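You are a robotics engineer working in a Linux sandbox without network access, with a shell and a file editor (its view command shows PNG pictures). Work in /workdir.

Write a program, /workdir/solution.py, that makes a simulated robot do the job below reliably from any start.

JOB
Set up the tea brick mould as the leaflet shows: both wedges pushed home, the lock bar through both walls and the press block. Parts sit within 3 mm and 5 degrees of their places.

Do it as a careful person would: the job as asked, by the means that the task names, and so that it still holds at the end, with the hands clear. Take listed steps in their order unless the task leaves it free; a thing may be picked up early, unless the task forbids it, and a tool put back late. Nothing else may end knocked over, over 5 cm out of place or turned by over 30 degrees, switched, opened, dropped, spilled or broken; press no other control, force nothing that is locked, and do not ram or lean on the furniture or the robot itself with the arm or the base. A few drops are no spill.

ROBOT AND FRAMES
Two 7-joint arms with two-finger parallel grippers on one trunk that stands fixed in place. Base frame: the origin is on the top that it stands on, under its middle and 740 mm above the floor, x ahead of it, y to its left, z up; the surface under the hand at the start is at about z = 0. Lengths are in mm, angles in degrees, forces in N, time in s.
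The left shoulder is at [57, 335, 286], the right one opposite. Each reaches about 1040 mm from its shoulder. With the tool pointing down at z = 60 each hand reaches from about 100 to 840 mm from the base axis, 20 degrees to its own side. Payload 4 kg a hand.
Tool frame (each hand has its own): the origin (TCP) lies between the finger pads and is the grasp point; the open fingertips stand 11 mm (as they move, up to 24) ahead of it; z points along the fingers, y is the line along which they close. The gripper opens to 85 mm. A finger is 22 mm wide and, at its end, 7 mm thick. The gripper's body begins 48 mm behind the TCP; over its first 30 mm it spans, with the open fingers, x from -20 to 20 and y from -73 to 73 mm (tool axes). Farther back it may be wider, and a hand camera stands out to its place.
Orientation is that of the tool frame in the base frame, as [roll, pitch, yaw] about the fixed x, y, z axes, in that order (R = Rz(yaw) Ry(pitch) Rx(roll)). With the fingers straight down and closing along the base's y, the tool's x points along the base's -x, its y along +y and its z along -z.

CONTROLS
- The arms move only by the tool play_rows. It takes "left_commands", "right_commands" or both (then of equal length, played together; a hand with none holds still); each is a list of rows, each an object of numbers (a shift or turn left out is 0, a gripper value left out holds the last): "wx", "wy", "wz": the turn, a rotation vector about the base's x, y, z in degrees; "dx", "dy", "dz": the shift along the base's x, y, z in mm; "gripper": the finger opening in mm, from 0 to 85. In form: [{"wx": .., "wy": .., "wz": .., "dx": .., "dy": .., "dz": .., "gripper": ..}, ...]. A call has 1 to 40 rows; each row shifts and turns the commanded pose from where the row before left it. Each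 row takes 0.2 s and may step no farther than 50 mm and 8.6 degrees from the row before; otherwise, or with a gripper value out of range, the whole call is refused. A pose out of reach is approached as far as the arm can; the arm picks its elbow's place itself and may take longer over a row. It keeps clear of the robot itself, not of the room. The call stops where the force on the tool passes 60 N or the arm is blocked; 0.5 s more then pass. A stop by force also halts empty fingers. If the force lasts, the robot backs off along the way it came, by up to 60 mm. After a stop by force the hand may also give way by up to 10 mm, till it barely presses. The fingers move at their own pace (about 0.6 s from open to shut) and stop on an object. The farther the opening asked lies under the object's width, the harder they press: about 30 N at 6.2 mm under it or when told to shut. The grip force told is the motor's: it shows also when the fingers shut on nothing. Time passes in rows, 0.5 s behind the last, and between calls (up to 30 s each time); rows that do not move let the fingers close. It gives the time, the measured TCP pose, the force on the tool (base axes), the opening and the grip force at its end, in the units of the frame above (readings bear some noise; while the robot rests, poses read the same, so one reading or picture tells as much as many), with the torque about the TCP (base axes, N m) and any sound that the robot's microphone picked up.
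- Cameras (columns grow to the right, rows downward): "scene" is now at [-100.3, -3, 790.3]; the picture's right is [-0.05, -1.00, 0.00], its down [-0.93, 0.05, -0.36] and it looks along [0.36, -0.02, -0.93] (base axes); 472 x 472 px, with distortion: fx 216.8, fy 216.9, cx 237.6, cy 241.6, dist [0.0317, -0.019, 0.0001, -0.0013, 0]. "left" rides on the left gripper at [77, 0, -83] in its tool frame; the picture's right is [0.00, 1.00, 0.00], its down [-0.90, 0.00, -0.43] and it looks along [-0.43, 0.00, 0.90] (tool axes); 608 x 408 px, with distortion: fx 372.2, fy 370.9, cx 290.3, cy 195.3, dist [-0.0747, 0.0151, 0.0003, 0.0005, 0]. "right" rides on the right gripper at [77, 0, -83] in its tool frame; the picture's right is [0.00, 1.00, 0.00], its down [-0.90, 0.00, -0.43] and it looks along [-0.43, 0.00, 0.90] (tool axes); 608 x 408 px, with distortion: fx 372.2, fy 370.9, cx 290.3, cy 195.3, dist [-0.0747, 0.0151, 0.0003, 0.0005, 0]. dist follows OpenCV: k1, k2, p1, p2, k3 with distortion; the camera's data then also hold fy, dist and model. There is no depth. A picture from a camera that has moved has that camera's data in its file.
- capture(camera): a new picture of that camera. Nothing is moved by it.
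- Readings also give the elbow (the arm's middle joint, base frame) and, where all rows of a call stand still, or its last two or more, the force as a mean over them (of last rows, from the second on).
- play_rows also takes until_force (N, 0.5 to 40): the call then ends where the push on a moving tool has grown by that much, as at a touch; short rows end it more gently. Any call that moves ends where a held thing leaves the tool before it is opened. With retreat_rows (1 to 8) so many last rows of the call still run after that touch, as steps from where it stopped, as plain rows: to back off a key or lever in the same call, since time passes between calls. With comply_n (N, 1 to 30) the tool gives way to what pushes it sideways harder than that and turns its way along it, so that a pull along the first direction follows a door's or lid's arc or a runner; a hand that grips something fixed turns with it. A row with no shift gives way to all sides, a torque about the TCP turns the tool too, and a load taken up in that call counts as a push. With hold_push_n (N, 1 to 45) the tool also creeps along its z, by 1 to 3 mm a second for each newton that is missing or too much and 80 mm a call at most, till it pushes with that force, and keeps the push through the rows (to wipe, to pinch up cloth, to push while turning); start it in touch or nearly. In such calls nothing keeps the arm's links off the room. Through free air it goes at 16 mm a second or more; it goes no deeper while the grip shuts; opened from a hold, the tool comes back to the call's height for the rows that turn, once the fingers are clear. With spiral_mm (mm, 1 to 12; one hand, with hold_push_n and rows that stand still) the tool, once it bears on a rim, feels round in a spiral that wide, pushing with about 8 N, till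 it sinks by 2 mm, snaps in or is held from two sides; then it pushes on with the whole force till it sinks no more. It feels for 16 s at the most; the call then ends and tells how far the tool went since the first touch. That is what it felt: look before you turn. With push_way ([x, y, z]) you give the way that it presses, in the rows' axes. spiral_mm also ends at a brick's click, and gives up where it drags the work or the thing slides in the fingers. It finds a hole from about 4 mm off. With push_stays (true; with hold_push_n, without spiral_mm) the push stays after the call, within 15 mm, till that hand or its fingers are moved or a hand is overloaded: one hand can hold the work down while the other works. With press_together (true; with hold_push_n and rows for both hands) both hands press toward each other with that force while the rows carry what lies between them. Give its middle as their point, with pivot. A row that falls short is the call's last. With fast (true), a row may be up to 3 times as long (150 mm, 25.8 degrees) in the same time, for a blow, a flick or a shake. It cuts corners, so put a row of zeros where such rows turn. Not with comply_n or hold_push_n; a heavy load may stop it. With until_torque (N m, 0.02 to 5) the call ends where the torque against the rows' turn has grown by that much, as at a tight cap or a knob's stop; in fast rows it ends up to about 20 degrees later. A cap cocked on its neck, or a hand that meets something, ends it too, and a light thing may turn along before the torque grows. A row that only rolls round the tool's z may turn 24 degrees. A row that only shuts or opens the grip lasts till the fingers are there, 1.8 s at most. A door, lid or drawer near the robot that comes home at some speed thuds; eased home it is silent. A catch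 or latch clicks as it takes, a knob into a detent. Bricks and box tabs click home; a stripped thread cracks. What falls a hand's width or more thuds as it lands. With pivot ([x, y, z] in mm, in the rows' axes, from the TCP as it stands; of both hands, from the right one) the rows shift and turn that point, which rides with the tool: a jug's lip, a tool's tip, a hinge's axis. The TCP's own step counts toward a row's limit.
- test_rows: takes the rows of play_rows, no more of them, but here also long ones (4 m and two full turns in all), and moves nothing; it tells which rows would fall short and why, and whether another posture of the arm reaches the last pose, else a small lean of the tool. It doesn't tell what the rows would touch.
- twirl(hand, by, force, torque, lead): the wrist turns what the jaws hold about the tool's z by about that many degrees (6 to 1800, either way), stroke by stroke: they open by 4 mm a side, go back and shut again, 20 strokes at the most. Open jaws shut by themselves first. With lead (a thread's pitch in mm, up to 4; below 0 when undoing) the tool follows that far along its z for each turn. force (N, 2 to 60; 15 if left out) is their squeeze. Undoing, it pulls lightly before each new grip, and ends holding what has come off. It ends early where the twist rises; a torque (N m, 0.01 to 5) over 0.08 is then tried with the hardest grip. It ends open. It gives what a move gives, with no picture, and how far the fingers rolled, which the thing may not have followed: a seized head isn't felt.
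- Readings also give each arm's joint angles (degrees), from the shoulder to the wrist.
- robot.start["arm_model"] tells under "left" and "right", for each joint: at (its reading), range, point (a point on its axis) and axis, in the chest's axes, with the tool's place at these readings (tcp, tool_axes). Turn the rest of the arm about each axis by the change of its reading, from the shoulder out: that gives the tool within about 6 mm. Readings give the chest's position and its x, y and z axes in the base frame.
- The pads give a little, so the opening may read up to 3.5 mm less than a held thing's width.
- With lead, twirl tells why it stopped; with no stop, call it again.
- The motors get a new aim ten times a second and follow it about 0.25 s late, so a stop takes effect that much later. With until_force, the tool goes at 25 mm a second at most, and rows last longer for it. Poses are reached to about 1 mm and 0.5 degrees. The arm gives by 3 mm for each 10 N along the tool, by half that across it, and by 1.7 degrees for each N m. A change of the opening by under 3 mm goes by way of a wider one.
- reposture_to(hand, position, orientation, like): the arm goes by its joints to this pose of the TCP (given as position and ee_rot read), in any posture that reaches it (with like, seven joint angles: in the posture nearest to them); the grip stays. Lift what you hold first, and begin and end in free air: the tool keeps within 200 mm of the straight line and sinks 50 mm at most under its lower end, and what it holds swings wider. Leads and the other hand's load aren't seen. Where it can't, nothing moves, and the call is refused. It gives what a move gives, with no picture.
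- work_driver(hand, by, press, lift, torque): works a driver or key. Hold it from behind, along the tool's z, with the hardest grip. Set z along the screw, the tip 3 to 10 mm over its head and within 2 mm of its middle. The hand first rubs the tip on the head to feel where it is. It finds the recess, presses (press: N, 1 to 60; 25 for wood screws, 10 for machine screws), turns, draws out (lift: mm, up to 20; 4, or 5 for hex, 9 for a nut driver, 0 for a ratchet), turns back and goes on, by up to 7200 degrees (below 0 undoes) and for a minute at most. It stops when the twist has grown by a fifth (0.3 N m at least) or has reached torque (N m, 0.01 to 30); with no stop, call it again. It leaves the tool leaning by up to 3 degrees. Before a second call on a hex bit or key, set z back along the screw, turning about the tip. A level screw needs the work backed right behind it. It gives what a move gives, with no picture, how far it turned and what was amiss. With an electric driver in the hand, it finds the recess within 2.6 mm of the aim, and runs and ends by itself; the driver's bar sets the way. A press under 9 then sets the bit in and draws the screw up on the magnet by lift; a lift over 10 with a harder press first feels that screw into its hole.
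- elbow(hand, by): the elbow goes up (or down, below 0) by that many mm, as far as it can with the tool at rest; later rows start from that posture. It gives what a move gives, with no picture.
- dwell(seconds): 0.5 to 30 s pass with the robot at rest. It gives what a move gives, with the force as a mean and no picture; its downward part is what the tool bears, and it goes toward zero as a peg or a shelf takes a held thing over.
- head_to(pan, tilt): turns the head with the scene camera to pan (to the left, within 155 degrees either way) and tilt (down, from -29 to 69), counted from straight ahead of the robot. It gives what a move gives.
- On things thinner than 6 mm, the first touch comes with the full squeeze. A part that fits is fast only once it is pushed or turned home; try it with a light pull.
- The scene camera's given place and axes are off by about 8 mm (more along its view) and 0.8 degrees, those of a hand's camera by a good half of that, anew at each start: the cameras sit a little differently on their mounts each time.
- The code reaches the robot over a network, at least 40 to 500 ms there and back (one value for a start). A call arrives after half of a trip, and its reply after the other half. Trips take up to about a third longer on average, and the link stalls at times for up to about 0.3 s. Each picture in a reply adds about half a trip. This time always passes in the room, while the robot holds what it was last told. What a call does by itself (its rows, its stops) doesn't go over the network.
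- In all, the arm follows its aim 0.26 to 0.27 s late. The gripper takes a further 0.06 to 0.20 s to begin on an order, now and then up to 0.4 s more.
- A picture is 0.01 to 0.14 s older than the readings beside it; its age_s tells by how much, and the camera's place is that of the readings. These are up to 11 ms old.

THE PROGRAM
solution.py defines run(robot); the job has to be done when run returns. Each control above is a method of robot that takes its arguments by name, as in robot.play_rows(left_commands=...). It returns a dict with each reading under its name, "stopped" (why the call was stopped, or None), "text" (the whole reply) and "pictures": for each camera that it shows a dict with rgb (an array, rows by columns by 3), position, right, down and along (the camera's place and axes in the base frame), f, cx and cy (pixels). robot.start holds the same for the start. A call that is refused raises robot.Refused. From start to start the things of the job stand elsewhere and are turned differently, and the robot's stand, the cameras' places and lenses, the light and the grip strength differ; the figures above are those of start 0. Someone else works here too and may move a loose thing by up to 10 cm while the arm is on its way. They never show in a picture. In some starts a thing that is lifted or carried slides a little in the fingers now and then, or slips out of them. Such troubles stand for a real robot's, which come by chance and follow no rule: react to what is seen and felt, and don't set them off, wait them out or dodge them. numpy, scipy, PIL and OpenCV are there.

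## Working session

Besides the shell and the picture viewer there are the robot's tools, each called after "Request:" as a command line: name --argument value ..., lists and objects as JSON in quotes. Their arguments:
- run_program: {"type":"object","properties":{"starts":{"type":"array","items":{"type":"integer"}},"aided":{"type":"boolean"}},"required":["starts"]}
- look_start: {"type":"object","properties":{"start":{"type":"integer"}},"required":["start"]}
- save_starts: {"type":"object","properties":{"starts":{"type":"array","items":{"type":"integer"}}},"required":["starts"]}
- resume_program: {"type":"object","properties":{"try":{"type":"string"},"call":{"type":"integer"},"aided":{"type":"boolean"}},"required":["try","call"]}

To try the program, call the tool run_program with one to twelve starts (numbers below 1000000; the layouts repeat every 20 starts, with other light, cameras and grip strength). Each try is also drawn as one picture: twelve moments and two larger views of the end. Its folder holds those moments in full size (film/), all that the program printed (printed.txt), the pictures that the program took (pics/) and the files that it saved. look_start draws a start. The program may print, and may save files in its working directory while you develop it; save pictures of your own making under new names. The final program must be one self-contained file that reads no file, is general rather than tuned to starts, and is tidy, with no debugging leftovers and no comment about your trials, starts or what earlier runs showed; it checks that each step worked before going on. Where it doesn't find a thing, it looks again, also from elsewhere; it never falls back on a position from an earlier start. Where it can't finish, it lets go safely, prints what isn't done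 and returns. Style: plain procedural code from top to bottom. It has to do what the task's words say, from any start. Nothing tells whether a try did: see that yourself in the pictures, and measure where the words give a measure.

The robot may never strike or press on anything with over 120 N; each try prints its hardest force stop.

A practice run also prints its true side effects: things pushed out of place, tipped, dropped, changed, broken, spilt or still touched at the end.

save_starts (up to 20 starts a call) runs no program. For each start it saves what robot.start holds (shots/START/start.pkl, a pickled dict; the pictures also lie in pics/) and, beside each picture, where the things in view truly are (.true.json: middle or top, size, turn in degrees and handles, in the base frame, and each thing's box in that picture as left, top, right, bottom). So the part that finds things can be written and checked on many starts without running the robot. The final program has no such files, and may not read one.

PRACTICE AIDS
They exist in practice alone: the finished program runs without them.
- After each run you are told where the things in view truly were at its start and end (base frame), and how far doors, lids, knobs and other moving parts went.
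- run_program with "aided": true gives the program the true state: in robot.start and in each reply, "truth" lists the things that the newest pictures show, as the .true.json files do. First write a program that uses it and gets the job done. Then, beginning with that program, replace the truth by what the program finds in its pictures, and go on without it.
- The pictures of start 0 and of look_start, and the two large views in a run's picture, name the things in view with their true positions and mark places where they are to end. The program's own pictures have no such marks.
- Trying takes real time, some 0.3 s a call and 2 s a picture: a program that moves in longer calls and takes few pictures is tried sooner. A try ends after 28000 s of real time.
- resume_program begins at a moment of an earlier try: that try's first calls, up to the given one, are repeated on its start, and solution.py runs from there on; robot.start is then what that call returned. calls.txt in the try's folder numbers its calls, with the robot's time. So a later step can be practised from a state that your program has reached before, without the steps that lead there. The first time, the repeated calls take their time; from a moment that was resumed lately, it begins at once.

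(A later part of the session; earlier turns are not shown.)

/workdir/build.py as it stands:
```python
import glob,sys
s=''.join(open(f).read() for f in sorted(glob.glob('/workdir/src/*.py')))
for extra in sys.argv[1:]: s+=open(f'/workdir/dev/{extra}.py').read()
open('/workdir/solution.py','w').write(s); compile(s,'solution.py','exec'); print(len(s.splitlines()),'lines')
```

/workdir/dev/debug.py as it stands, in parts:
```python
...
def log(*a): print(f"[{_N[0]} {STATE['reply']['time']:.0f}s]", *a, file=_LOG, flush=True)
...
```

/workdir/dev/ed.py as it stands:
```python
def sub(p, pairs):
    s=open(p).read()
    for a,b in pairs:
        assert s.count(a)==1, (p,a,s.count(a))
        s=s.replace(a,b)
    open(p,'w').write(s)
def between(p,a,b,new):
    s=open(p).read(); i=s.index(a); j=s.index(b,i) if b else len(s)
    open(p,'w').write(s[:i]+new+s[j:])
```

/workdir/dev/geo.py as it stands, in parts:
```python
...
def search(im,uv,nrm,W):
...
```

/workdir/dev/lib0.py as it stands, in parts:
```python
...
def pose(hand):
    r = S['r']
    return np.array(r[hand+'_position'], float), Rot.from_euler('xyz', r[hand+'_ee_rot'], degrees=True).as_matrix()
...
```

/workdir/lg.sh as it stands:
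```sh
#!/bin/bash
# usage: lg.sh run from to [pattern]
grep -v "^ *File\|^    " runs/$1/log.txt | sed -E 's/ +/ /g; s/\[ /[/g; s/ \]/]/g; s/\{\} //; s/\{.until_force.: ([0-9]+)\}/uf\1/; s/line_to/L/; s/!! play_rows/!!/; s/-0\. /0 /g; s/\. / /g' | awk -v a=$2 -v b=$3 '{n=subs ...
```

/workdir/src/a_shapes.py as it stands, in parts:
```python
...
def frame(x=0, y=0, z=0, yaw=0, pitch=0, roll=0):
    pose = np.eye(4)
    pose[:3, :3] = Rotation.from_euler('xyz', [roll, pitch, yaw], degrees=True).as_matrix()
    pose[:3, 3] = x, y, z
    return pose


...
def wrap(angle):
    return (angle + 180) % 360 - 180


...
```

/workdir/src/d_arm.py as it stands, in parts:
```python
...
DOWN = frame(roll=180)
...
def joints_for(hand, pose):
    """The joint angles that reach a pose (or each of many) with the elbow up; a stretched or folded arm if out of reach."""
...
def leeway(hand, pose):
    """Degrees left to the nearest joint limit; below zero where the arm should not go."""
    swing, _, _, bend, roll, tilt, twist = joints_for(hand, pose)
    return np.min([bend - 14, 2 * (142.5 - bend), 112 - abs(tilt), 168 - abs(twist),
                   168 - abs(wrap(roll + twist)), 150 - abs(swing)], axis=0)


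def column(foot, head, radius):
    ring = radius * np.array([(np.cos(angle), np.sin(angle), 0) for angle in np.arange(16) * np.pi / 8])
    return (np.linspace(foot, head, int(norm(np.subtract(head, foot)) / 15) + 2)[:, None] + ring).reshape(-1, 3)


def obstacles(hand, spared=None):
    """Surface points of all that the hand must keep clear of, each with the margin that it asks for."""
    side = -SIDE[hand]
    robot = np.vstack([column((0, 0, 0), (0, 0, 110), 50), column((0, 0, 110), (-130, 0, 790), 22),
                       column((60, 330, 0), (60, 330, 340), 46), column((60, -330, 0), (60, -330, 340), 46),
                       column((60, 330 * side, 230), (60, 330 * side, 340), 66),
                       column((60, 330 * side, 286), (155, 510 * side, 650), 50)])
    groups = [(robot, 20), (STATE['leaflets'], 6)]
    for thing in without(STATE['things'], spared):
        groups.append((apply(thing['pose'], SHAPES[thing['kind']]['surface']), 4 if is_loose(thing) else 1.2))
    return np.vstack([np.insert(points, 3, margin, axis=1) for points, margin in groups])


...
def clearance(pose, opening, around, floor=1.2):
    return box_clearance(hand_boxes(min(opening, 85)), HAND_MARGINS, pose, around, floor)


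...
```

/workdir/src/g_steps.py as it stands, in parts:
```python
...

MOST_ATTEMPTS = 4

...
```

Request:
resume_program --try "021_start33" --call 31 --aided true

```text
start 33: the program ran to its end; ended at 249 s after 56 calls; force stops 0; side effects: none; picture: runs/022_start33/film.png
truly, at the start (base frame, mm): iron mould bed middle [316.0, -16.0, 19.0], turned -94.0 degrees; brass pattern plate middle [161.0, 42.0, 6.0], turned -102.0 degrees; long mould wall middle [371.0, 259.0, 36.0], turned -90.0 degrees; short mould wall middle [435.0, 145.0, 18.0], turned 126.0 degrees; dark wedge middle [314.0, 222.0, 19.0], turned -176.0 degrees; long mould wall middle [389.0, -192.0, 36.0], turned -83.0 degrees; short mould wall middle [153.0, -103.0, 18.0], turned -73.0 degrees; dark wedge middle [336.0, -196.0, 19.0], turned -26.0 degrees; press block middle [244.0, -296.0, 31.0], turned -93.0 degrees; steel lock bar middle [436.0, 11.0, 5.0], turned -8.0 degrees; brick mould leaflet middle [565.0, -113.0, 133.0], turned -89.0 degrees; flask collar middle [350.0, -485.0, 15.0], turned -90.0 degrees
truly, at the end (base frame, mm): iron mould bed middle [316.0, -16.0, 19.0], turned -94.0 degrees; brass pattern plate middle [161.0, 42.0, 6.0], turned -102.0 degrees; long mould wall middle [371.0, 259.0, 36.0], turned -90.0 degrees; short mould wall middle [435.0, 145.0, 18.0], turned 126.0 degrees; dark wedge middle [314.0, 222.0, 19.0], turned -176.0 degrees; long mould wall middle [389.0, -192.0, 36.0], turned -83.0 degrees; short mould wall middle [153.0, -103.0, 18.0], turned -73.0 degrees; dark wedge middle [336.0, -196.0, 19.0], turned -26.0 degrees; press block middle [244.0, -296.0, 31.0], turned -93.0 degrees; steel lock bar middle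 [436.0, 11.0, 5.0], turned -8.0 degrees; glass flask middle [295.0, -700.0, 60.0], turned -90.0 degrees; brick mould leaflet middle [565.0, -113.0, 133.0], turned -89.0 degrees; leaf basket middle [360.0, -830.0, 27.0], turned -90.0 degrees; tea flask leaflet middle [539.0, -700.0, 133.0], turned -90.0 degrees; grip sleeve middle [255.0, -565.0, 28.0], turned -90.0 degrees; bamboo flask cap middle [375.0, -585.0, 17.0], turned -90.0 degrees
```

```bash
cd /workdir && grep -E "SELF|noroute" runs/022_start33/log.txt | sed -E 's/^\[[0-9]+ [0-9]+s\] //' | cut -c1-230
```

```text
SELF shoulder 0 0 110 left hand would fall short: row 27, 28, 29, 30, 31, 32, 33, 34, 35, 36, 37, 38, 39, 40 (row 27: the arm would meet the robot's body; short by 5.0 mm and 0.0 degrees; no clear posture reaches the last pose fro
SELF shoulder 90 0 110 left hand would fall short: row 25, 26, 27, 28, 29, 30, 31, 32, 33, 34, 35, 36, 37, 38, 39, 40 (row 25: the arm would meet the robot's body; short by 6.0 mm and 0.0 degrees; no clear posture reaches the last
SELF shoulder -90 0 110 left hand would fall short: row 25, 26, 27, 28, 29, 30, 31, 32, 33, 34, 35, 36, 37, 38, 39, 40 (row 25: the arm would meet the robot's body; short by 6.0 mm and 0.0 degrees; no clear posture reaches the las
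SELF shoulder -45 0 110 left hand would fall short: row 29, 30, 31, 32, 33, 34, 35, 36, 37, 38, 39, 40 (row 29: the arm would meet the other arm; short by 6.0 mm and 0.0 degrees; no clear posture reaches the last pose from here)
SELF shoulder 180 0 110 left hand would fall short: row 20, 21, 22, 23, 24, 25, 26, 27, 28, 29, 30, 31, 32, 33, 34, 35, 36, 37, 38, 39, 40 (row 20: the arm would meet the other arm; short by 4.0 mm and 0.0 degrees; no clear postur
SELF shoulder side 0 0 200 left hand would fall short: row 17, 18, 19, 20, 21, 22, 23, 24, 25, 26, 27, 28, 29, 30, 31, 32, 33, 34, 35, 36, 37, 38, 39, 40 (row 17: the arm would meet the other arm; short by 5.0 mm and 0.0 degrees; 
SELF trunk 0 0 200 every row is in reach
SELF trunk 90 0 200 every row is in reach
SELF shoulder side -90 0 200 left hand would fall short: row 12, 13, 14, 15, 16, 17, 18, 19, 20, 21, 22, 23, 24, 25, 26, 27, 28, 29, 30, 31, 32, 33, 34, 35, 36, 37, 38, 39, 40 (row 12: the arm would meet the other arm; short by 5.
SELF trunk -90 0 200 every row is in reach
SELF shoulder side -45 0 200 left hand would fall short: row 20, 21, 22, 23, 24, 25, 26, 27, 28, 29, 30, 31, 32, 33, 34, 35, 36, 37, 38, 39, 40 (row 20: the arm would meet the other arm; short by 5.0 mm and 0.0 degrees; no clear p
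SELF trunk -45 0 200 every row is in reach
SELF shoulder side 0 25 200 left hand would fall short: row 19, 20, 21, 22, 23, 24, 25, 26, 27, 28, 29, 30, 31, 32, 33, 34, 35, 36, 37, 38, 39, 40 (row 19: the arm would meet the other arm; short by 5.0 mm and 0.0 degrees; no clea
SELF trunk 0 25 200 every row is in reach
SELF shoulder side 180 0 200 left hand would fall short: row 17, 18, 19, 20, 21, 22, 23, 24, 25, 26, 27, 28, 29, 30, 31, 32, 33, 34, 35, 36, 37, 38, 39, 40 (row 17: the arm would meet the other arm; short by 5.0 mm and 0.0 degrees
SELF trunk 180 0 200 left hand would fall short: row 40 (row 40: the arm would meet the robot's body; short by 5.0 mm and 0.0 degrees; no clear posture reaches the last pose from here; it does with the tool turned by [-15.0, 0.0, 
SELF shoulder side 0 0 290 left hand would fall short: row 19, 20, 21, 22, 23, 24, 25, 26, 27, 28, 29, 30, 31, 32, 33, 34, 35, 36, 37, 38, 39, 40 (row 19: the arm would meet the other arm; short by 5.0 mm and 0.0 degrees; no clear
SELF trunk 0 0 290 every row is in reach
SELF trunk 90 0 290 every row is in reach
SELF shoulder side -90 0 290 left hand would fall short: row 26, 27, 28, 29, 30, 31, 32, 33, 34, 35, 36, 37, 38, 39, 40 (row 26: the arm would meet the other arm; short by 5.0 mm and 0.0 degrees; no clear posture reaches the last 
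SELF trunk -90 0 290 every row is in reach
SELF shoulder side -45 0 290 left hand would fall short: row 22, 23, 24, 25, 26, 27, 28, 29, 30, 31, 32, 33, 34, 35, 36, 37, 38, 39, 40 (row 22: the arm would meet the other arm; short by 6.0 mm and 0.0 degrees; no clear posture r
SELF trunk -45 0 290 every row is in reach
SELF shoulder side 0 25 290 left hand would fall short: row 20, 21, 22, 23, 24, 25, 26, 27, 28, 29, 30, 31, 32, 33, 34, 35, 36, 37, 38, 39, 40 (row 20: the arm would meet the other arm; short by 5.0 mm and 0.0 degrees; no clear po
SELF trunk 0 25 290 every row is in reach
SELF shoulder side 180 0 290 left hand would fall short: row 19, 20, 21, 22, 23, 24, 25, 26, 27, 28, 29, 30, 31, 32, 33, 34, 35, 36, 37, 38, 39, 40 (row 19: the arm would meet the other arm; short by 5.0 mm and 0.0 degrees; no cle
SELF trunk 180 0 290 every row is in reach
```

```bash
cd /workdir && cat > /tmp/q3.py <<'E'
exec(open('/workdir/dev/data.py').read())
import re
T=[]
for l in open('/workdir/runs/022_start33/log.txt'):
    m=re.search(r'SELF (shoulder side|shoulder|trunk) (-?\d+) (\d+) (\d+) .*?short: row (\d+)',l)
    if m:
        start,way={'shoulder':((330,-330),(-1,0)),'shoulder side':((110,-110),(-0.22,-0.975)),'trunk':((300,0),(-1,0))}[m[1]]
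        p=np.add(start,np.multiply(way,6*(int(m[5])-1)))
        T.append((m[1],m[2],m[3],m[4],frame(*p,int(m[4]),int(m[2]),int(m[3]))@DOWN))
T.append(('run37','16','10','226',frame(167,-312,226,16,10)@DOWN))
def ob(cols): return np.insert(np.vstack(cols),3,20,axis=1)
side=-1
base=[column((0, 0, 0), (0, 0, 110), 50), column((0, 0, 110), (-130, 0, 790), 22),column((60, 330*side, 0), (60, 330*side, 340), 46),column((60, 330 * side, 286), (155, 510 * side, 650), 50)]
for t in T:
    print(t[:4],t[4][:2,3].round(),round(norm(t[4][:2,3]-(60,-330))),[round(clearance(t[4],56,ob(base+e))) for e in ([],[column((60,-330,230),(60,-330,340),66)],[column((60,-330,0),(60,-330,340),58)])])
E
python /tmp/q3.py
```

```text
('shoulder', '0', '0', '110') [ 174. -330.] 114 [-25, -25, -25]
('shoulder', '90', '0', '110') [ 186. -330.] 126 [-25, -25, -25]
('shoulder', '-90', '0', '110') [ 186. -330.] 126 [-25, -25, -25]
('shoulder', '-45', '0', '110') [ 162. -330.] 102 [-25, -25, -25]
('shoulder', '180', '0', '110') [ 216. -330.] 156 [-13, -23, -23]
('shoulder side', '0', '0', '200') [  89. -204.] 130 [-10, -21, -18]
('shoulder side', '-90', '0', '200') [  95. -174.] 160 [-14, -23, -21]
('shoulder side', '-45', '0', '200') [  85. -221.] 112 [-23, -23, -23]
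('shoulder side', '0', '25', '200') [  86. -215.] 118 [-8, -21, -19]
('shoulder side', '180', '0', '200') [  89. -204.] 130 [-10, -21, -18]
('trunk', '180', '0', '200') [66.  0.] 330 [-23, -23, -23]
('shoulder side', '0', '0', '290') [  86. -215.] 118 [-14, -21, -21]
('shoulder side', '-90', '0', '290') [  77. -256.] 76 [-23, -23, -23]
('shoulder side', '-45', '0', '290') [  82. -233.] 100 [-18, -22, -21]
('shoulder side', '0', '25', '290') [  85. -221.] 112 [-14, -21, -19]
('shoulder side', '180', '0', '290') [  86. -215.] 118 [-14, -21, -21]
('run37', '16', '10', '226') [ 167. -312.] 109 [9, -2, 6]
```

```bash
cd /workdir && export OMP_NUM_THREADS=1 OPENBLAS_NUM_THREADS=1 && python - <<'E'
exec(open('/workdir/dev/ed.py').read())
sub('/workdir/src/d_arm.py',[("column((60, 330 * side, 230), (60, 330 * side, 340), 66),\n                       ",""),
('''    """Degrees left to the nearest joint limit; below zero where the arm should not go."""
    swing, _, _, bend, roll, tilt, twist = joints_for(hand, pose)
    return np.min([bend - 14, 2 * (142.5 - bend), 112 - abs(tilt), 168 - abs(twist),
                   168 - abs(wrap(roll + twist)), 150 - abs(swing)], axis=0)''',
'''    """Degrees left to the nearest joint limit, or mm from the gripper to a shoulder; below zero where the arm should not go."""
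    swing, _, _, bend, roll, tilt, twist = joints_for(hand, pose)
    x, y, z = (pose[..., :3, 3] - 70 * pose[..., :3, 2]).T
    to_shoulder = norm([x - 60, abs(y) - 330, np.maximum(z - 320, 0)], axis=0) - 128
    return np.min([bend - 14, 2 * (142.5 - bend), 112 - abs(tilt), 168 - abs(twist),
                   168 - abs(wrap(roll + twist)), 150 - abs(swing), to_shoulder], axis=0)''')])
E
python dev/t4.py 0 1 2 3 4 5 6 7 8 9 > /tmp/q1.txt 2>&1 & python dev/t4.py 10 11 12 13 14 15 16 17 18 19 ; wait; cat /tmp/q1.txt
```

```text
10 9  pl:r1t10h120/4 lo:r-1t0h159/3 lo:l1t10h159/4 sh:r-1t0h136/4 sh:l2t10h139/4 we:l-0t0h139/4 we:r-0t0h139/3 pr:l-0t10h158/3 lo:l2t0h133/4
11 9  pl:r0t0h120/3 lo:l-1t0h159/3 lo:l-1t0h159/3 sh:l-1t0h136/4 sh:r-1t0h136/5 we:l-0t0h139/4 we:l2t10h143/3 pr:l-1t0h158/3 lo:l2t0h133/4
12 11  pl:r0t0h120/3 lo:l-1t0h159/3 lo:l-1t0h159/3 sh:r-1t0h136/4 sh:r1t10h139/4 we:l-0t0h139/4 we:l3t0h146/3 pr:l-1t0h158/4 lo:l2t0h133/3
13 12  pl:r0t0h120/3 lo:l-1t0h159/3 lo:l-1t0h159/4 sh:l-1t0h136/4 sh:l-1t0h136/4 we:l-0t0h139/4 we:r-0t0h139/4 pr:l-1t0h158/3 lo:l2t0h133/4
14 10  pl:l0t0h120/3 lo:r-1t0h159/3 lo:l-1t0h159/4 sh:l-1t0h136/4 sh:l-1t0h136/5 we:r-0t0h139/4 we:r1t0h139/4 pr:l-0t10h158/5 lo:r2t0h133/3
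15 10  pl:r1t0h120/3 lo:l-1t0h159/3 lo:l-1t0h159/3 sh:r-1t0h136/4 sh:r-1t0h136/3 we:r-0t0h139/4 we:r2t20h142/4 pr:l-1t0h158/3 lo:l2t0h136/3R-10
16 11  pl:r0t0h120/3 lo:r-1t0h159/3 lo:l-1t0h159/4 sh:l-1t0h136/4 sh:l-1t0h136/4 we:l-0t0h139/4 we:r2t20h142/3 pr:l-0t10h158/5 lo:l2t0h133/3
17 19  pl:r0t0h120/3 lo:l-1t0h159/3 lo:l-1t0h159/4 sh:l-1t0h136/4 sh:l4t10h139/4 we:r-0t0h139/4 we:l3t40h120/4>l0t0h139/4 pr:l-1t0h158/3 lo:l2t0h133/3
18 13  pl:r0t0h120/3 lo:l-1t0h159/3 lo:l-1t0h159/3 sh:l-1t0h136/3 sh:r1t10h139/4 we:l-0t0h139/4 we:l2t10h143/4 pr:l7t40h155/4 lo:r2t0h133/3
19 18  pl:r4t20h120/4 lo:l-1t0h159/3 lo:l-1t0h159/3 sh:l-0t0h136/4 sh:l1t10h136/4 we:r-0t0h139/6 we:r2t0h139/3 pr:l-1t0h158/3 lo:l2t0h133/3
0 40  pl:r0t0h120/3 lo:r-1t0h159/3 lo:r-1t0h159/3 sh:l-1t0h136/4 sh:r1t10h139/3R-5 we:r-0t0h139/4 we:l3t40h150/5>r-0t0h139/4 pr:l-0t0h158/3 lo:r2t0h133/3
1 12  pl:r0t0h120/3 lo:l-1t0h159/3 lo:l-1t0h159/3 sh:l-1t0h136/5 sh:r3t10h139/3 we:l-0t0h139/4 we:r-0t0h139/4 pr:l-1t0h158/3 lo:l2t0h133/4
2 16  pl:r0t0h120/3 lo:r-1t0h159/3 lo:l-1t0h159/3 sh:l-1t0h136/4 sh:r4t25h143/3 we:l-0t0h139/5 we:l11t10h139/3 pr:l-1t0h158/4 lo:l2t0h133/3
3 19  pl:l6t30h120/3 lo:r1t25h157/3 lo:l5t30h180/4 sh:l3t20h141/4 sh:l4t20h141/5 we:l2t10h143/3 we:l12t25h141/4 pr:r1t20h157/6 lo:l3t10h136/3
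4 28  pl:r0t0h120/3 lo:l-1t0h159/3 lo:l-1t0h159/4 sh:r-1t0h136/4 sh:l0t10h120/3>l-1t0h136/4 we:l-0t0h139/4 we:l-0t0h139/4 pr:l-1t0h158/3 lo:r2t0h133/5
5 13  pl:r0t0h120/3 lo:r-1t0h159/3 lo:l-1t0h159/5 sh:l-1t0h136/4 sh:l-1t0h136/4 we:l-0t0h139/4 we:l-0t0h139/4 pr:r1t10h158/4 lo:l2t0h133/3
6 18  pl:r0t0h120/3 lo:l-1t0h159/3 lo:l-1t0h159/4 sh:r-1t0h136/4 sh:r1t10h136/3 we:r-0t0h139/4 we:l5t50h126/5>r2t0h139/4 pr:l-1t0h158/3 lo:l2t0h133/4
7 23  pl:r0t0h120/4 lo:l-1t0h159/3 lo:r-1t0h159/3 sh:l-1t0h136/4 sh:r-1t0h136/4 we:l-0t0h139/4 we:r-0t0h139/4 pr:l4t25h180/6 lo:r2t0h150/3
8 20  pl:r0t0h120/3 lo:l-1t0h159/3 lo:l-1t0h159/4 sh:l-1t0h136/4 sh:r-1t0h136/4 we:l-0t0h139/4 we:l2t30h121/4>l-0t0h139/4 pr:l-1t0h158/4 lo:l2t0h133/3
9 17  pl:r0t0h120/3 lo:l-1t0h159/3 lo:l-1t0h159/4 sh:r-1t0h136/4 sh:r-1t0h136/4 we:l-0t0h139/3 we:l1t0h139/3 pr:l-1t0h158/4 lo:l2t0h133/4
```

```bash
cd /workdir && sed -i 's/MOST_ATTEMPTS = 4/MOST_ATTEMPTS = 5/' src/g_steps.py && python build.py debug stress
```

```text
1707 lines
```

Request:
run_program --starts '[45,47,49,51,53,54,56,58]' --aided true

```text
start 45: the program ran to its end; ended at 1912 s after 508 calls; force stops 0; side effects: none; picture: runs/023_start45/film.png
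truly, at the start (base frame, mm): iron mould bed middle [314.0, -122.0, 19.0], turned -89.0 degrees; brass pattern plate middle [278.0, 145.0, 6.0], turned -149.0 degrees; long mould wall middle [453.0, 68.0, 36.0], turned -95.0 degrees; short mould wall middle [330.0, 42.0, 18.0], turned -55.0 degrees; dark wedge middle [125.0, -12.0, 19.0], turned 66.0 degrees; long mould wall middle [432.0, -323.0, 36.0], turned -66.0 degrees; short mould wall middle [179.0, -210.0, 18.0], turned -47.0 degrees; dark wedge middle [217.0, -6.0, 19.0], turned -161.0 degrees; press block middle [297.0, -370.0, 31.0], turned -152.0 degrees; steel lock bar middle [431.0, -106.0, 5.0], turned -15.0 degrees; brick mould leaflet middle [598.0, -107.0, 133.0], turned -90.0 degrees; flask collar middle [350.0, -585.0, 15.0], turned -90.0 degrees; bamboo flask cap middle [375.0, -685.0, 17.0], turned -90.0 degrees
truly, at the end (base frame, mm): iron mould bed middle [314.0, -122.0, 19.0], turned -89.0 degrees; long mould wall middle [348.0, -122.0, 46.0], turned -89.0 degrees; short mould wall middle [330.0, 42.0, 18.0], turned -55.0 degrees; dark wedge middle [125.0, -12.0, 19.0], turned 66.0 degrees; long mould wall middle [300.0, -108.0, 40.0], turned -91.0 degrees; short mould wall middle [179.0, -210.0, 18.0], turned -47.0 degrees; dark wedge middle [217.0, -6.0, 19.0], turned -161.0 degrees; press block middle [297.0, -370.0, 31.0], turned -152.0 degrees; steel lock bar middle [431.0, -106.0, 5.0], turned -15.0 degrees; tea tin lid middle [290.0, 690.0, 81.0], turned 90.0 degrees; glass flask middle [295.0, -800.0, 60.0], turned -90.0 degrees; tea tin middle [290.0, 690.0, 34.0], turned 90.0 degrees; grip sleeve middle [255.0, -665.0, 28.0], turned -90.0 degrees; bamboo flask cap middle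 [375.0, -685.0, 17.0], turned -90.0 degrees; tea flask leaflet middle [539.0, -800.0, 133.0], turned -90.0 degrees; flask collar middle [350.0, -585.0, 15.0], turned -90.0 degrees
Setback: deliberate drop
Setback: the long wall does not go in
Setback: the long wall does not go in
Setback: no grip brings the long wall to its seat
Setback: no grip brings the long wall to its seat
Setback: no grip brings the long wall to its seat
Setback: no grip brings the long wall to its seat
Setback: no grip brings the long wall to its seat
Not done: long wall, short wall, short wall, wedge, wedge, press block, lock bar

start 47: the program ran to its end; ended at 426 s after 91 calls; force stops 0; side effects: none; picture: runs/023_start47/film.png
truly, at the start (base frame, mm): iron mould bed middle [266.0, 76.0, 19.0], turned -94.0 degrees; brass pattern plate middle [15.0, 127.0, 6.0], turned 134.0 degrees; long mould wall middle [284.0, 272.0, 36.0], turned -65.0 degrees; short mould wall middle [346.0, 215.0, 18.0], turned 3.0 degrees; dark wedge middle [142.0, 32.0, 19.0], turned -32.0 degrees; long mould wall middle [275.0, -126.0, 36.0], turned -84.0 degrees; short mould wall middle [382.0, -78.0, 18.0], turned 171.0 degrees; dark wedge middle [188.0, -159.0, 19.0], turned -156.0 degrees; press block middle [84.0, -211.0, 31.0], turned -98.0 degrees; steel lock bar middle [377.0, 66.0, 5.0], turned -175.0 degrees; brick mould leaflet middle [544.0, 60.0, 133.0], turned -90.0 degrees; flask collar middle [300.0, -435.0, 15.0], turned -90.0 degrees
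truly, at the end (base frame, mm): iron mould bed middle [266.0, 76.0, 19.0], turned -94.0 degrees; brass pattern plate middle [166.0, 120.0, 6.0], turned -97.0 degrees; long mould wall middle [284.0, 272.0, 36.0], turned -65.0 degrees; short mould wall middle [346.0, 215.0, 18.0], turned 3.0 degrees; dark wedge middle [142.0, 32.0, 19.0], turned -32.0 degrees; long mould wall middle [275.0, -126.0, 36.0], turned -84.0 degrees; short mould wall middle [382.0, -78.0, 18.0], turned 171.0 degrees; dark wedge middle [188.0, -159.0, 19.0], turned -156.0 degrees; press block middle [84.0, -211.0, 31.0], turned -98.0 degrees; steel lock bar middle [377.0, 66.0, 5.0], turned -175.0 degrees; leaf basket middle [310.0, -780.0, 27.0], turned -90.0 degrees; glass flask middle [245.0, -650.0, 60.0], turned -90.0 degrees; tea flask leaflet middle [489.0, -650.0, 133.0], turned -90.0 degrees; bamboo flask cap middle [325.0, -535.0, 17.0], turned -90.0 degrees; grip sleeve middle [205.0, -515.0, 28.0], turned -90.0 degrees
Setback: deliberate drop
Setback: no grip brings the plate to its seat
Setback: no grip brings the plate to its seat
Setback: no grip brings the plate to its seat
Setback: no grip brings the plate to its seat
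Not done: plate, long wall, long wall, short wall, short wall, wedge, wedge, press block, lock bar

start 49: the program ran to its end; ended at 522 s after 134 calls; force stops 0; side effects: none; picture: runs/023_start49/film.png
truly, at the start (base frame, mm): iron mould bed middle [330.0, 9.0, 19.0], turned -174.0 degrees; brass pattern plate middle [295.0, 237.0, 6.0], turned 56.0 degrees; long mould wall middle [412.0, 198.0, 36.0], turned -80.0 degrees; short mould wall middle [187.0, 159.0, 18.0], turned -155.0 degrees; dark wedge middle [356.0, 333.0, 19.0], turned 62.0 degrees; long mould wall middle [394.0, -160.0, 36.0], turned -76.0 degrees; short mould wall middle [414.0, -295.0, 18.0], turned 119.0 degrees; dark wedge middle [233.0, -260.0, 19.0], turned 19.0 degrees; press block middle [153.0, 30.0, 31.0], turned 56.0 degrees; steel lock bar middle [293.0, -162.0, 5.0], turned -71.0 degrees; brick mould leaflet middle [575.0, 37.0, 133.0], turned -85.0 degrees
truly, at the end (base frame, mm): iron mould bed middle [330.0, 9.0, 19.0], turned -174.0 degrees; brass pattern plate middle [330.0, 10.0, 21.0], turned 6.0 degrees; long mould wall middle [379.0, 132.0, 8.0], turned 9.0 degrees; short mould wall middle [187.0, 159.0, 18.0], turned -155.0 degrees; dark wedge middle [356.0, 333.0, 19.0], turned 62.0 degrees; long mould wall middle [334.0, -25.0, 46.0], turned -174.0 degrees; short mould wall middle [414.0, -295.0, 18.0], turned 119.0 degrees; dark wedge middle [233.0, -260.0, 19.0], turned 19.0 degrees; press block middle [153.0, 30.0, 31.0], turned 56.0 degrees; steel lock bar middle [293.0, -162.0, 5.0], turned -71.0 degrees; glass flask middle [295.0, -700.0, 60.0], turned -90.0 degrees; tea tin middle [290.0, 790.0, 34.0], turned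 90.0 degrees; leaf basket middle [360.0, -830.0, 27.0], turned -90.0 degrees; tea flask leaflet middle [539.0, -700.0, 133.0], turned -90.0 degrees; grip sleeve middle [255.0, -565.0, 28.0], turned -90.0 degrees; bamboo flask cap middle [375.0, -585.0, 17.0], turned -90.0 degrees
Setback: deliberate drop
Setback: no grip brings the long wall to its seat
Setback: no grip brings the long wall to its seat
Setback: no grip brings the long wall to its seat
Setback: no grip brings the long wall to its seat
Not done: long wall, short wall, short wall, wedge, wedge, press block, lock bar

start 51: the program ran to its end; ended at 2055 s after 523 calls; force stops 0; side effects: none; picture: runs/023_start51/film.png
truly, at the start (base frame, mm): iron mould bed middle [299.0, -30.0, 19.0], turned -10.0 degrees; brass pattern plate middle [135.0, 48.0, 6.0], turned -23.0 degrees; long mould wall middle [419.0, 183.0, 36.0], turned -67.0 degrees; short mould wall middle [324.0, 109.0, 18.0], turned 162.0 degrees; dark wedge middle [313.0, 351.0, 19.0], turned -32.0 degrees; long mould wall middle [322.0, -215.0, 36.0], turned -91.0 degrees; short mould wall middle [450.0, -294.0, 18.0], turned 76.0 degrees; dark wedge middle [396.0, -166.0, 19.0], turned 57.0 degrees; press block middle [237.0, -201.0, 31.0], turned 104.0 degrees; steel lock bar middle [448.0, -102.0, 5.0], turned -170.0 degrees; brick mould leaflet middle [581.0, -6.0, 133.0], turned -91.0 degrees; flask collar middle [350.0, -485.0, 15.0], turned -90.0 degrees
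truly, at the end (base frame, mm): iron mould bed middle [299.0, -30.0, 19.0], turned -10.0 degrees; brass pattern plate middle [300.0, -30.0, 21.0], turned 170.0 degrees; long mould wall middle [293.0, -64.0, 46.0], turned 170.0 degrees; short mould wall middle [387.0, 303.0, 6.0], turned 130.0 degrees; dark wedge middle [313.0, 351.0, 19.0], turned -32.0 degrees; long mould wall middle [306.0, 4.0, 46.0], turned -10.0 degrees; short mould wall middle [347.0, -38.0, 36.0], turned -11.0 degrees; dark wedge middle [396.0, -166.0, 19.0], turned 57.0 degrees; press block middle [237.0, -201.0, 31.0], turned 104.0 degrees; steel lock bar middle [448.0, -102.0, 5.0], turned -170.0 degrees; glass flask middle [295.0, -700.0, 60.0], turned -90.0 degrees; tea tin middle [290.0, 790.0, 34.0], turned 90.0 degrees; leaf basket middle [360.0, -830.0, 27.0], turned -90.0 degrees; tea flask leaflet middle [539.0, -700.0, 133.0], turned -90.0 degrees; grip sleeve middle [255.0, -565.0, 28.0], turned -90.0 degrees; bamboo flask cap middle [375.0, -585.0, 17.0], turned -90.0 degrees
Setback: deliberate drop
Setback: deliberate drop
Setback: deliberate drop
Setback: no grip brings the short wall to its seat
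Setback: no grip brings the short wall to its seat
Setback: the short wall slipped out of the fingers
Setback: the short wall slipped out of the fingers
Not done: short wall, wedge, wedge, press block, lock bar

start 53: the program ran to its end; ended at 1303 s after 290 calls; force stops 0; side effects: none; picture: runs/023_start53/film.png
truly, at the start (base frame, mm): iron mould bed middle [316.0, -16.0, 19.0], turned -94.0 degrees; brass pattern plate middle [161.0, 42.0, 6.0], turned -102.0 degrees; long mould wall middle [371.0, 259.0, 36.0], turned -90.0 degrees; short mould wall middle [435.0, 145.0, 18.0], turned 126.0 degrees; dark wedge middle [313.0, 222.0, 19.0], turned -176.0 degrees; long mould wall middle [390.0, -192.0, 36.0], turned -83.0 degrees; short mould wall middle [153.0, -103.0, 18.0], turned -73.0 degrees; dark wedge middle [336.0, -196.0, 19.0], turned -26.0 degrees; press block middle [244.0, -296.0, 31.0], turned -93.0 degrees; steel lock bar middle [436.0, 11.0, 5.0], turned -8.0 degrees; brick mould leaflet middle [565.0, -113.0, 133.0], turned -89.0 degrees; flask collar middle [350.0, -485.0, 15.0], turned -90.0 degrees
truly, at the end (base frame, mm): iron mould bed middle [314.0, -16.0, 19.0], turned -94.0 degrees; brass pattern plate middle [298.0, -6.0, 24.0], turned 86.0 degrees; long mould wall middle [371.0, 259.0, 36.0], turned -90.0 degrees; short mould wall middle [435.0, 145.0, 18.0], turned 126.0 degrees; dark wedge middle [313.0, 222.0, 19.0], turned -176.0 degrees; long mould wall middle [390.0, -192.0, 36.0], turned -83.0 degrees; short mould wall middle [153.0, -103.0, 18.0], turned -73.0 degrees; dark wedge middle [336.0, -196.0, 19.0], turned -26.0 degrees; press block middle [244.0, -296.0, 31.0], turned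 -93.0 degrees; steel lock bar middle [436.0, 11.0, 5.0], turned -8.0 degrees; glass flask middle [295.0, -700.0, 60.0], turned -90.0 degrees; tea tin middle [290.0, 790.0, 34.0], turned 90.0 degrees; leaf basket middle [360.0, -830.0, 27.0], turned -90.0 degrees; tea flask leaflet middle [539.0, -700.0, 133.0], turned -90.0 degrees; grip sleeve middle [255.0, -565.0, 28.0], turned -90.0 degrees; bamboo flask cap middle [375.0, -585.0, 17.0], turned -90.0 degrees
Setback: deliberate drop
Setback: the fingers did not close on the plate
Setback: the fingers did not close on the plate
Setback: no grip brings the plate to its seat
Setback: no grip brings the plate to its seat
Not done: plate, long wall, long wall, short wall, short wall, wedge, wedge, press block, lock bar

start 54: the program ran to its end; ended at 2848 s after 863 calls; force stops 0; side effects: none; picture: runs/023_start54/film.png
truly, at the start (base frame, mm): iron mould bed middle [298.0, -104.0, 19.0], turned -82.0 degrees; brass pattern plate middle [318.0, 53.0, 6.0], turned -12.0 degrees; long mould wall middle [415.0, 92.0, 36.0], turned -77.0 degrees; short mould wall middle [463.0, -20.0, 18.0], turned -154.0 degrees; dark wedge middle [326.0, 235.0, 19.0], turned 83.0 degrees; long mould wall middle [455.0, -295.0, 36.0], turned -75.0 degrees; short mould wall middle [223.0, -267.0, 18.0], turned 42.0 degrees; dark wedge middle [366.0, -308.0, 19.0], turned -87.0 degrees; press block middle [110.0, -185.0, 31.0], turned -60.0 degrees; steel lock bar middle [204.0, 199.0, 5.0], turned 137.0 degrees; brick mould leaflet middle [600.0, -119.0, 133.0], turned -90.0 degrees; flask collar middle [350.0, -585.0, 15.0], turned -90.0 degrees
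truly, at the end (base frame, mm): iron mould bed middle [298.0, -104.0, 19.0], turned -82.0 degrees; long mould wall middle [264.0, -109.0, 46.0], turned 98.0 degrees; short mould wall middle [292.0, -56.0, 36.0], turned -82.0 degrees; dark wedge middle [348.0, -97.0, 37.0], turned -82.0 degrees; long mould wall middle [333.0, -99.0, 46.0], turned -82.0 degrees; short mould wall middle [305.0, -152.0, 36.0], turned 98.0 degrees; dark wedge middle [248.0, -110.0, 37.0], turned 98.0 degrees; press block middle [298.0, -104.0, 71.0], turned -82.0 degrees; steel lock bar middle [298.0, -104.0, 66.0], turned 6.0 degrees; tea tin lid middle [290.0, 690.0, 81.0], turned 90.0 degrees; glass flask middle [295.0, -800.0, 60.0], turned -90.0 degrees; tea tin middle [290.0, 690.0, 34.0], turned 90.0 degrees; grip sleeve middle [255.0, -665.0, 28.0], turned -90.0 degrees; bamboo flask cap middle [375.0, -685.0, 17.0], turned -90.0 degrees; tea flask leaflet middle [539.0, -800.0, 133.0], turned -90.0 degrees; flask collar middle [350.0, -585.0, 15.0], turned -90.0 degrees
Setback: deliberate drop
Setback: the long wall does not get to its seat
Setback: deliberate drop
Setback: deliberate drop
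Setback: no grip brings the short wall to its seat
Setback: no grip brings the short wall to its seat
Setback: deliberate drop
Setback: deliberate drop
Setback: deliberate drop
The mould is set up.

start 56: the program did not end by itself; ended at 832 s after 215 calls; force stops 0; side effects: none; picture: runs/023_start56/film.png
truly, at the start (base frame, mm): iron mould bed middle [301.0, -14.0, 19.0], turned -92.0 degrees; brass pattern plate middle [250.0, 133.0, 6.0], turned -18.0 degrees; long mould wall middle [455.0, 157.0, 36.0], turned -87.0 degrees; short mould wall middle [112.0, -44.0, 18.0], turned 78.0 degrees; dark wedge middle [159.0, 250.0, 19.0], turned -73.0 degrees; long mould wall middle [399.0, -285.0, 36.0], turned -87.0 degrees; short mould wall middle [434.0, -65.0, 18.0], turned 70.0 degrees; dark wedge middle [151.0, -172.0, 19.0], turned -147.0 degrees; press block middle [201.0, -324.0, 31.0], turned 15.0 degrees; steel lock bar middle [268.0, -232.0, 5.0], turned 81.0 degrees; brick mould leaflet middle [600.0, -53.0, 133.0], turned -92.0 degrees; flask collar middle [350.0, -535.0, 15.0], turned -90.0 degrees
truly, at the end (base frame, mm): iron mould bed middle [301.0, -14.0, 19.0], turned -92.0 degrees; brass pattern plate middle [301.0, -15.0, 21.0], turned 88.0 degrees; long mould wall middle [336.0, -15.0, 46.0], turned -92.0 degrees; short mould wall middle [112.0, -44.0, 18.0], turned 78.0 degrees; dark wedge middle [159.0, 250.0, 19.0], turned -73.0 degrees; long mould wall middle [298.0, -115.0, 51.0], turned 95.0 degrees; short mould wall middle [434.0, -65.0, 18.0], turned 70.0 degrees; dark wedge middle [151.0, -172.0, 19.0], turned -147.0 degrees; press block middle [201.0, -324.0, 31.0], turned 15.0 degrees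; steel lock bar middle [268.0, -232.0, 5.0], turned 81.0 degrees; tea tin lid middle [290.0, 740.0, 81.0], turned 90.0 degrees; brick mould leaflet middle [600.0, -53.0, 133.0], turned -92.0 degrees; tea tin middle [290.0, 740.0, 34.0], turned 90.0 degrees
Setback: deliberate drop
Setback: deliberate drop

start 58: the program ran to its end; ended at 1839 s after 592 calls; force stops 0; side effects: none; picture: runs/023_start58/film.png
truly, at the start (base frame, mm): iron mould bed middle [273.0, 47.0, 19.0], turned -173.0 degrees; brass pattern plate middle [250.0, 260.0, 6.0], turned -175.0 degrees; long mould wall middle [393.0, 206.0, 36.0], turned -93.0 degrees; short mould wall middle [76.0, 107.0, 18.0], turned -145.0 degrees; dark wedge middle [327.0, 330.0, 19.0], turned -26.0 degrees; long mould wall middle [273.0, -126.0, 36.0], turned -66.0 degrees; short mould wall middle [167.0, -180.0, 18.0], turned -179.0 degrees; dark wedge middle [370.0, -102.0, 19.0], turned 108.0 degrees; press block middle [81.0, -241.0, 31.0], turned -178.0 degrees; steel lock bar middle [243.0, 190.0, 5.0], turned -95.0 degrees; brick mould leaflet middle [544.0, 64.0, 133.0], turned -88.0 degrees
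truly, at the end (base frame, mm): iron mould bed middle [273.0, 47.0, 19.0], turned -173.0 degrees; brass pattern plate middle [260.0, 104.0, 44.0], turned -173.0 degrees; long mould wall middle [393.0, 206.0, 36.0], turned -93.0 degrees; short mould wall middle [76.0, 107.0, 18.0], turned -145.0 degrees; dark wedge middle [327.0, 330.0, 19.0], turned -26.0 degrees; long mould wall middle [273.0, -126.0, 36.0], turned -66.0 degrees; short mould wall middle [167.0, -180.0, 18.0], turned -179.0 degrees; dark wedge middle [370.0, -102.0, 19.0], turned 108.0 degrees; press block middle [81.0, -241.0, 31.0], turned -178.0 degrees; steel lock bar middle [243.0, 190.0, 5.0], turned -95.0 degrees; leaf basket middle [310.0, -780.0, 27.0], turned -90.0 degrees; glass flask middle [245.0, -650.0, 60.0], turned -90.0 degrees; tea flask leaflet middle [489.0, -650.0, 133.0], turned -90.0 degrees; bamboo flask cap middle [325.0, -535.0, 17.0], turned -90.0 degrees; grip sleeve middle [205.0, -515.0, 28.0], turned -90.0 degrees
Setback: deliberate drop
Setback: the plate does not go in
Setback: the plate does not go in
Setback: the plate does not go in
Setback: the plate does not go in
Not done: plate, long wall, long wall, short wall, short wall, wedge, wedge, press block, lock bar
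```

```bash
cd /workdir; for s in 45 47 49 51 53 54 56 58; do echo "== $s"; W=210 ./lg.sh 023_start$s 0 999 "DROP|find_anyhow|find_in_seat|====.*stage|pick False|(pick|carry|next_carry) SETBACK|real time" | uniq -f2 | head -22; done; tail -3 runs/023_start56/log.txt | cut -c1-200; cat runs/023_start56/printed.txt | tail -5; ls runs/023_start56
```

```text
== 45
[65 200s] ######## DROP long wall [-7.7 -37.9 121.8 0.2 0.3 -174.9]
[154 381s] carry SETBACK the long wall does not go in
[288 712s] next_carry SETBACK no grip brings the long wall to its seat
[301 756s] find_in_seat long wall parts 2
[344 992s] find_anyhow long wall spot [312 -120 45] [334.7 -108.2 33.2 79.6 -0.4 -90.5] 0.88 truth [([348.0, -122.0, 46.0], -89.0, 0), ([300.0, -108.0, 40.0], -91.0, 79)] middle [299.4 -107.8 39.7]
[344 992s] next_carry SETBACK no grip brings the long wall to its seat
[355 1055s] find_in_seat long wall parts 2
[398 1284s] find_anyhow long wall spot [312 -120 45] [334.7 -108.2 33.1 79.6 -0.3 -90.5] 0.89 truth [([348.0, -122.0, 46.0], -89.0, 0), ([300.0, -108.0, 40.0], -91.0, 79)] middle [299.4 -107.8 39.6]
[398 1284s] next_carry SETBACK no grip brings the long wall to its seat
[409 1347s] find_in_seat long wall parts 2
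[452 1582s] find_anyhow long wall spot [312 -120 45] [334.5 -108.2 33.1 79.5 -0.3 -90.5] 0.88 truth [([348.0, -122.0, 46.0], -89.0, 0), ([300.0, -108.0, 40.0], -91.0, 79)] middle [299.2 -107.9 39.6]
[452 1582s] next_carry SETBACK no grip brings the long wall to its seat
[463 1645s] find_in_seat long wall parts 2
[506 1874s] find_anyhow long wall spot [312 -120 45] [334.7 -108.2 33 79.5 -0.3 -90.5] 0.86 truth [([348.0, -122.0, 46.0], -89.0, 0), ([300.0, -108.0, 40.0], -91.0, 79)] middle [299.4 -107.9 39.6]
[506 1874s] next_carry SETBACK no grip brings the long wall to its seat
[508 1912s] real time 2722.6845796108246 cpu 946.440841713
== 47
[45 162s] ######## DROP plate [26.9 95.1 105.7 0 -0.3 171.7]
[60 205s] next_carry SETBACK no grip brings the plate to its seat
[91 426s] real time 680.0684087276459 cpu 174.797101474
== 49
[90 266s] ######## DROP long wall [31.8 70.4 120 0.1 -0.1 -4.7]
[103 300s] next_carry SETBACK no grip brings the long wall to its seat
[134 522s] real time 801.6322047710419 cpu 188.304283519
== 51
[62 208s] pick False
[91 282s] ######## DROP long wall [-11 11.8 115.7 -0.1 0.2 175.]
[104 317s] find_in_seat long wall parts 2
[147 555s] find_anyhow long wall spot [366 -60 39] [308.7 -44.4 26 0 0.1 -15.5] 0.81 truth [([293.0, -64.0, 46.0], 170.0, 0), ([309.0, -44.0, 62.0], -16.0, 0)] middle [308.8 -44.4 61.9]
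[180 669s] ######## DROP short wall [40.8 -32.1 116.6 0.2 0.1 81.2]
[192 708s] find_in_seat short wall parts 3
[235 908s] find_anyhow short wall spot [270 24 99] [264.3 8 117.6 179.9 0 -108.8] 0.84 truth [([264.0, 8.0, 100.0], -19.0, 0), ([450.0, -294.0, 18.0], 76.0, 0)] middle [264.3 8 99.7]
[257 969s] next_carry ==== short wall left grip [14 0 8.3 0 -40 0.] roll 0 cost 5.4 stage [403.9 -294.5 31.1 60 -90 0.]
[276 1032s] next_carry ==== short wall right grip [1.5 0 36.3 180 -40 180.] roll 0 cost 6.2 stage [440 305 -0.2 0 0 180.]
[312 1134s] ######## DROP short wall [37 -31 120.8 0.1 0.3 93.2]
[325 1174s] find_in_seat short wall parts 4
[368 1371s] find_anyhow short wall spot [264 -24 51] [261.7 -40.4 57 31.3 89.7 111.8] 0.83 truth [([265.0, -23.0, 57.0], 170.0, 90), ([347.0, -38.0, 36.0], -11.0, 0)] middle [264.6 -22.8 57.1]
[368 1371s] next_carry SETBACK no grip brings the short wall to its seat
[379 1432s] find_in_seat short wall parts 4
[422 1634s] find_anyhow short wall spot [264 -24 51] [261.9 -40.6 56.8 12.8 89.7 93.5] 0.85 truth [([265.0, -23.0, 57.0], 170.0, 90), ([347.0, -38.0, 36.0], -11.0, 0)] middle [264.8 -23 56.9]
[422 1634s] next_carry SETBACK no grip brings the short wall to its seat
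[433 1696s] find_in_seat short wall parts 4
[476 1898s] find_anyhow short wall spot [264 -24 51] [267.6 -5.3 57.2 -141.3 89.7 119.4] 0.85 truth [([265.0, -23.0, 57.0], 170.0, 90), ([347.0, -38.0, 36.0], -11.0, 0)] middle [264.7 -23 57.1]
[476 1898s] next_carry ==== short wall right grip [-21.9 0 30 180 -70.3 0.] roll 0 cost 8.9 stage [440 305 -0.2 0 0 30.]
[489 1950s] carry SETBACK the short wall slipped out of the fingers
[506 2002s] next_carry ==== short wall left grip [0 17.4 28.3 180 -70 -90.] roll 0 cost 10.6 stage [440 305 -0.2 0 0 -30.]
[519 2044s] carry SETBACK the short wall slipped out of the fingers
== 53
[44 159s] ######## DROP plate [18.8 27.7 104.9 -0.2 0.2 179.1]
[59 203s] find_in_seat plate parts 0
[102 400s] find_anyhow plate spot [294 -18 33] [301.5 -3.3 17.9 0.4 -0.5 87.8] 0.82 truth [([302.0, -3.0, 24.0], 88.0, 0)] middle [301.6 -3.3 23.2]
[102 400s] next_carry ==== plate left grip [-16.2 0 27.4 180 -10.5 180.] roll -10 cost 3.9 stage [485 350 -0.2 0 0 -150.]
[112 452s] pick SETBACK the fingers did not close on the plate
[125 490s] find_in_seat plate parts 0
[168 697s] find_anyhow plate spot [294 -18 33] [299.5 -4 18.1 0.3 -0.3 86.2] 0.85 truth [([300.0, -4.0, 24.0], 86.0, 0)] middle [299.6 -4 23.4]
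[168 697s] next_carry ==== plate left grip [-19.9 0 24.8 180 0.3 0.] roll 10 cost 2.0 stage [485 350 -0.2 0 0 0.]
[178 752s] pick SETBACK the fingers did not close on the plate
[191 796s] find_in_seat plate parts 0
[234 1000s] find_anyhow plate spot [294 -12 27] [298.1 -5.9 17.9 0.6 -0.2 86.] 0.83 truth [([298.0, -6.0, 24.0], 86.0, 0)] middle [298.2 -5.9 23.2]
[234 1000s] next_carry SETBACK no grip brings the plate to its seat
[245 1064s] find_in_seat plate parts 0
[288 1264s] find_anyhow plate spot [300 -18 27] [298.1 -6 17.9 -0.2 0.3 -94.] 0.84 truth [([298.0, -6.0, 24.0], 86.0, 0)] middle [298.1 -6 23.2]
[288 1264s] next_carry SETBACK no grip brings the plate to its seat
[290 1303s] real time 1659.5658705234528 cpu 462.130019359
== 54
[65 196s] ######## DROP long wall [-52.7 -22.9 120.6 -0.1 0.4 -3.3]
[80 238s] find_in_seat long wall parts 1
[129 435s] next_carry ==== long wall right grip [40.6 0 40 0 -50 0.] roll 0 cost 6.5 stage [389.7 320.3 64.7 180 -90 0.]
[135 452s] pick False
[139 460s] next_carry ==== long wall right grip [-40.6 0 40 0 -50 180.] roll 0 cost 6.5 stage [389.7 319.7 64.7 0 90 0.]
[143 468s] pick False
[147 476s] next_carry ==== long wall right grip [-40.6 0 40 0 -50 180.] roll 0 cost 6.5 stage [389.7 319.7 64.7 0 90 0.]
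[151 486s] pick False
[155 493s] next_carry ==== long wall right grip [38 0 37.4 0 -40 0.] roll 0 cost 6.5 stage [394.3 302.6 64.7 -150 -90 0.]
[171 542s] next_carry ==== long wall left grip [-12.7 0 63.5 180 -50 180.] roll 0 cost 6.5 stage [440.3 -430 -0.2 0 0 90.]
[180 564s] pick False
[180 564s] next_carry ==== long wall left grip [12.7 0 63.5 180 -50 0.] roll 0 cost 6.3 stage [439.7 -430 -0.2 0 0 -90.]
[182 566s] pick False
[182 566s] next_carry ==== long wall left grip [12.7 0 63.5 180 -50 0.] roll 0 cost 6.2 stage [439.7 -430 -0.2 0 0 -90.]
[184 568s] pick False
[198 606s] find_in_seat long wall parts 2
[224 716s] next_carry ==== long wall left grip [-12.7 0 63.5 180 -50 180.] roll 0 cost 6.5 stage [440.3 -430 -0.2 0 0 90.]
[229 754s] pick False
[229 754s] next_carry ==== long wall left grip [12.7 0 63.5 180 -50 0.] roll 0 cost 6.3 stage [439.7 -430 -0.2 0 0 -90.]
[230 754s] pick False
[230 754s] next_carry ==== long wall right grip [35.3 0 63.5 180 50 0.] roll 0 cost 5.3 stage [439.7 305 -0.2 0 0 -90.]
[238 775s] pick False
== 56
[69 204s] ######## DROP long wall [-22.2 23.7 121.2 0 0 1.1]
[83 242s] find_in_seat long wall parts 1
[128 474s] find_anyhow long wall spot [276 -18 45] [277.9 -35.3 26.1 0 -0.1 88.8] 0.83 truth [([455.0, 157.0, 36.0], -87.0, 0), ([278.0, -35.0, 62.0], 89.0, 0)] middle [277.9 -35.3 62.]
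[160 570s] ######## DROP long wall [-46.1 -3.2 103.9 -0.1 0 -12.3]
[172 603s] find_in_seat long wall parts 2
== 58
[45 162s] ######## DROP plate [-5.4 58.1 95.4 0 -0.2 2.3]
[60 208s] find_in_seat plate parts 0
[105 422s] find_anyhow plate spot [276 96 45] [260 104.2 38.1 -0.1 0 -173.2] 0.81 truth [([260.0, 104.0, 44.0], -173.0, 0)] middle [260 104.1 43.4]
[180 573s] carry SETBACK the plate does not go in
[198 636s] find_in_seat plate parts 0
[241 848s] find_anyhow plate spot [276 96 45] [260 103.9 38.2 0.4 0 6.8] 0.80 truth [([260.0, 104.0, 44.0], -173.0, 0)] middle [260 103.9 43.6]
[316 989s] carry SETBACK the plate does not go in
[334 1043s] find_in_seat plate parts 0
[377 1251s] find_anyhow plate spot [276 96 45] [260 104.1 38.1 -0.1 0 -173.3] 0.82 truth [([260.0, 104.0, 44.0], -173.0, 0)] middle [260 104.1 43.4]
[449 1392s] carry SETBACK the plate does not go in
[468 1460s] find_in_seat plate parts 0
[511 1668s] find_anyhow plate spot [276 96 45] [260.2 104.3 38.1 -0.3 -0.1 -173.3] 0.81 truth [([260.0, 105.0, 44.0], -173.0, 0)] middle [260.2 104.3 43.4]
[583 1801s] carry SETBACK the plate does not go in
[592 1838s] real time 2071.9940536022186 cpu 364.589389887
[210 818s] travel right [ 287.2 -103.5  172.6  180.     0.  -105. ] dq 0
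[212 825s] travel right [320.4 -78.  172.6 180.    0.    0. ] dq 3
[214 831s] travel right [ 280.8  -55.1  172.6 -180.     0.   120. ] dq 0
Setback: deliberate drop
Setback: deliberate drop
calls.txt
film
film.png
log.txt
pics
printed.txt
solution.py
```

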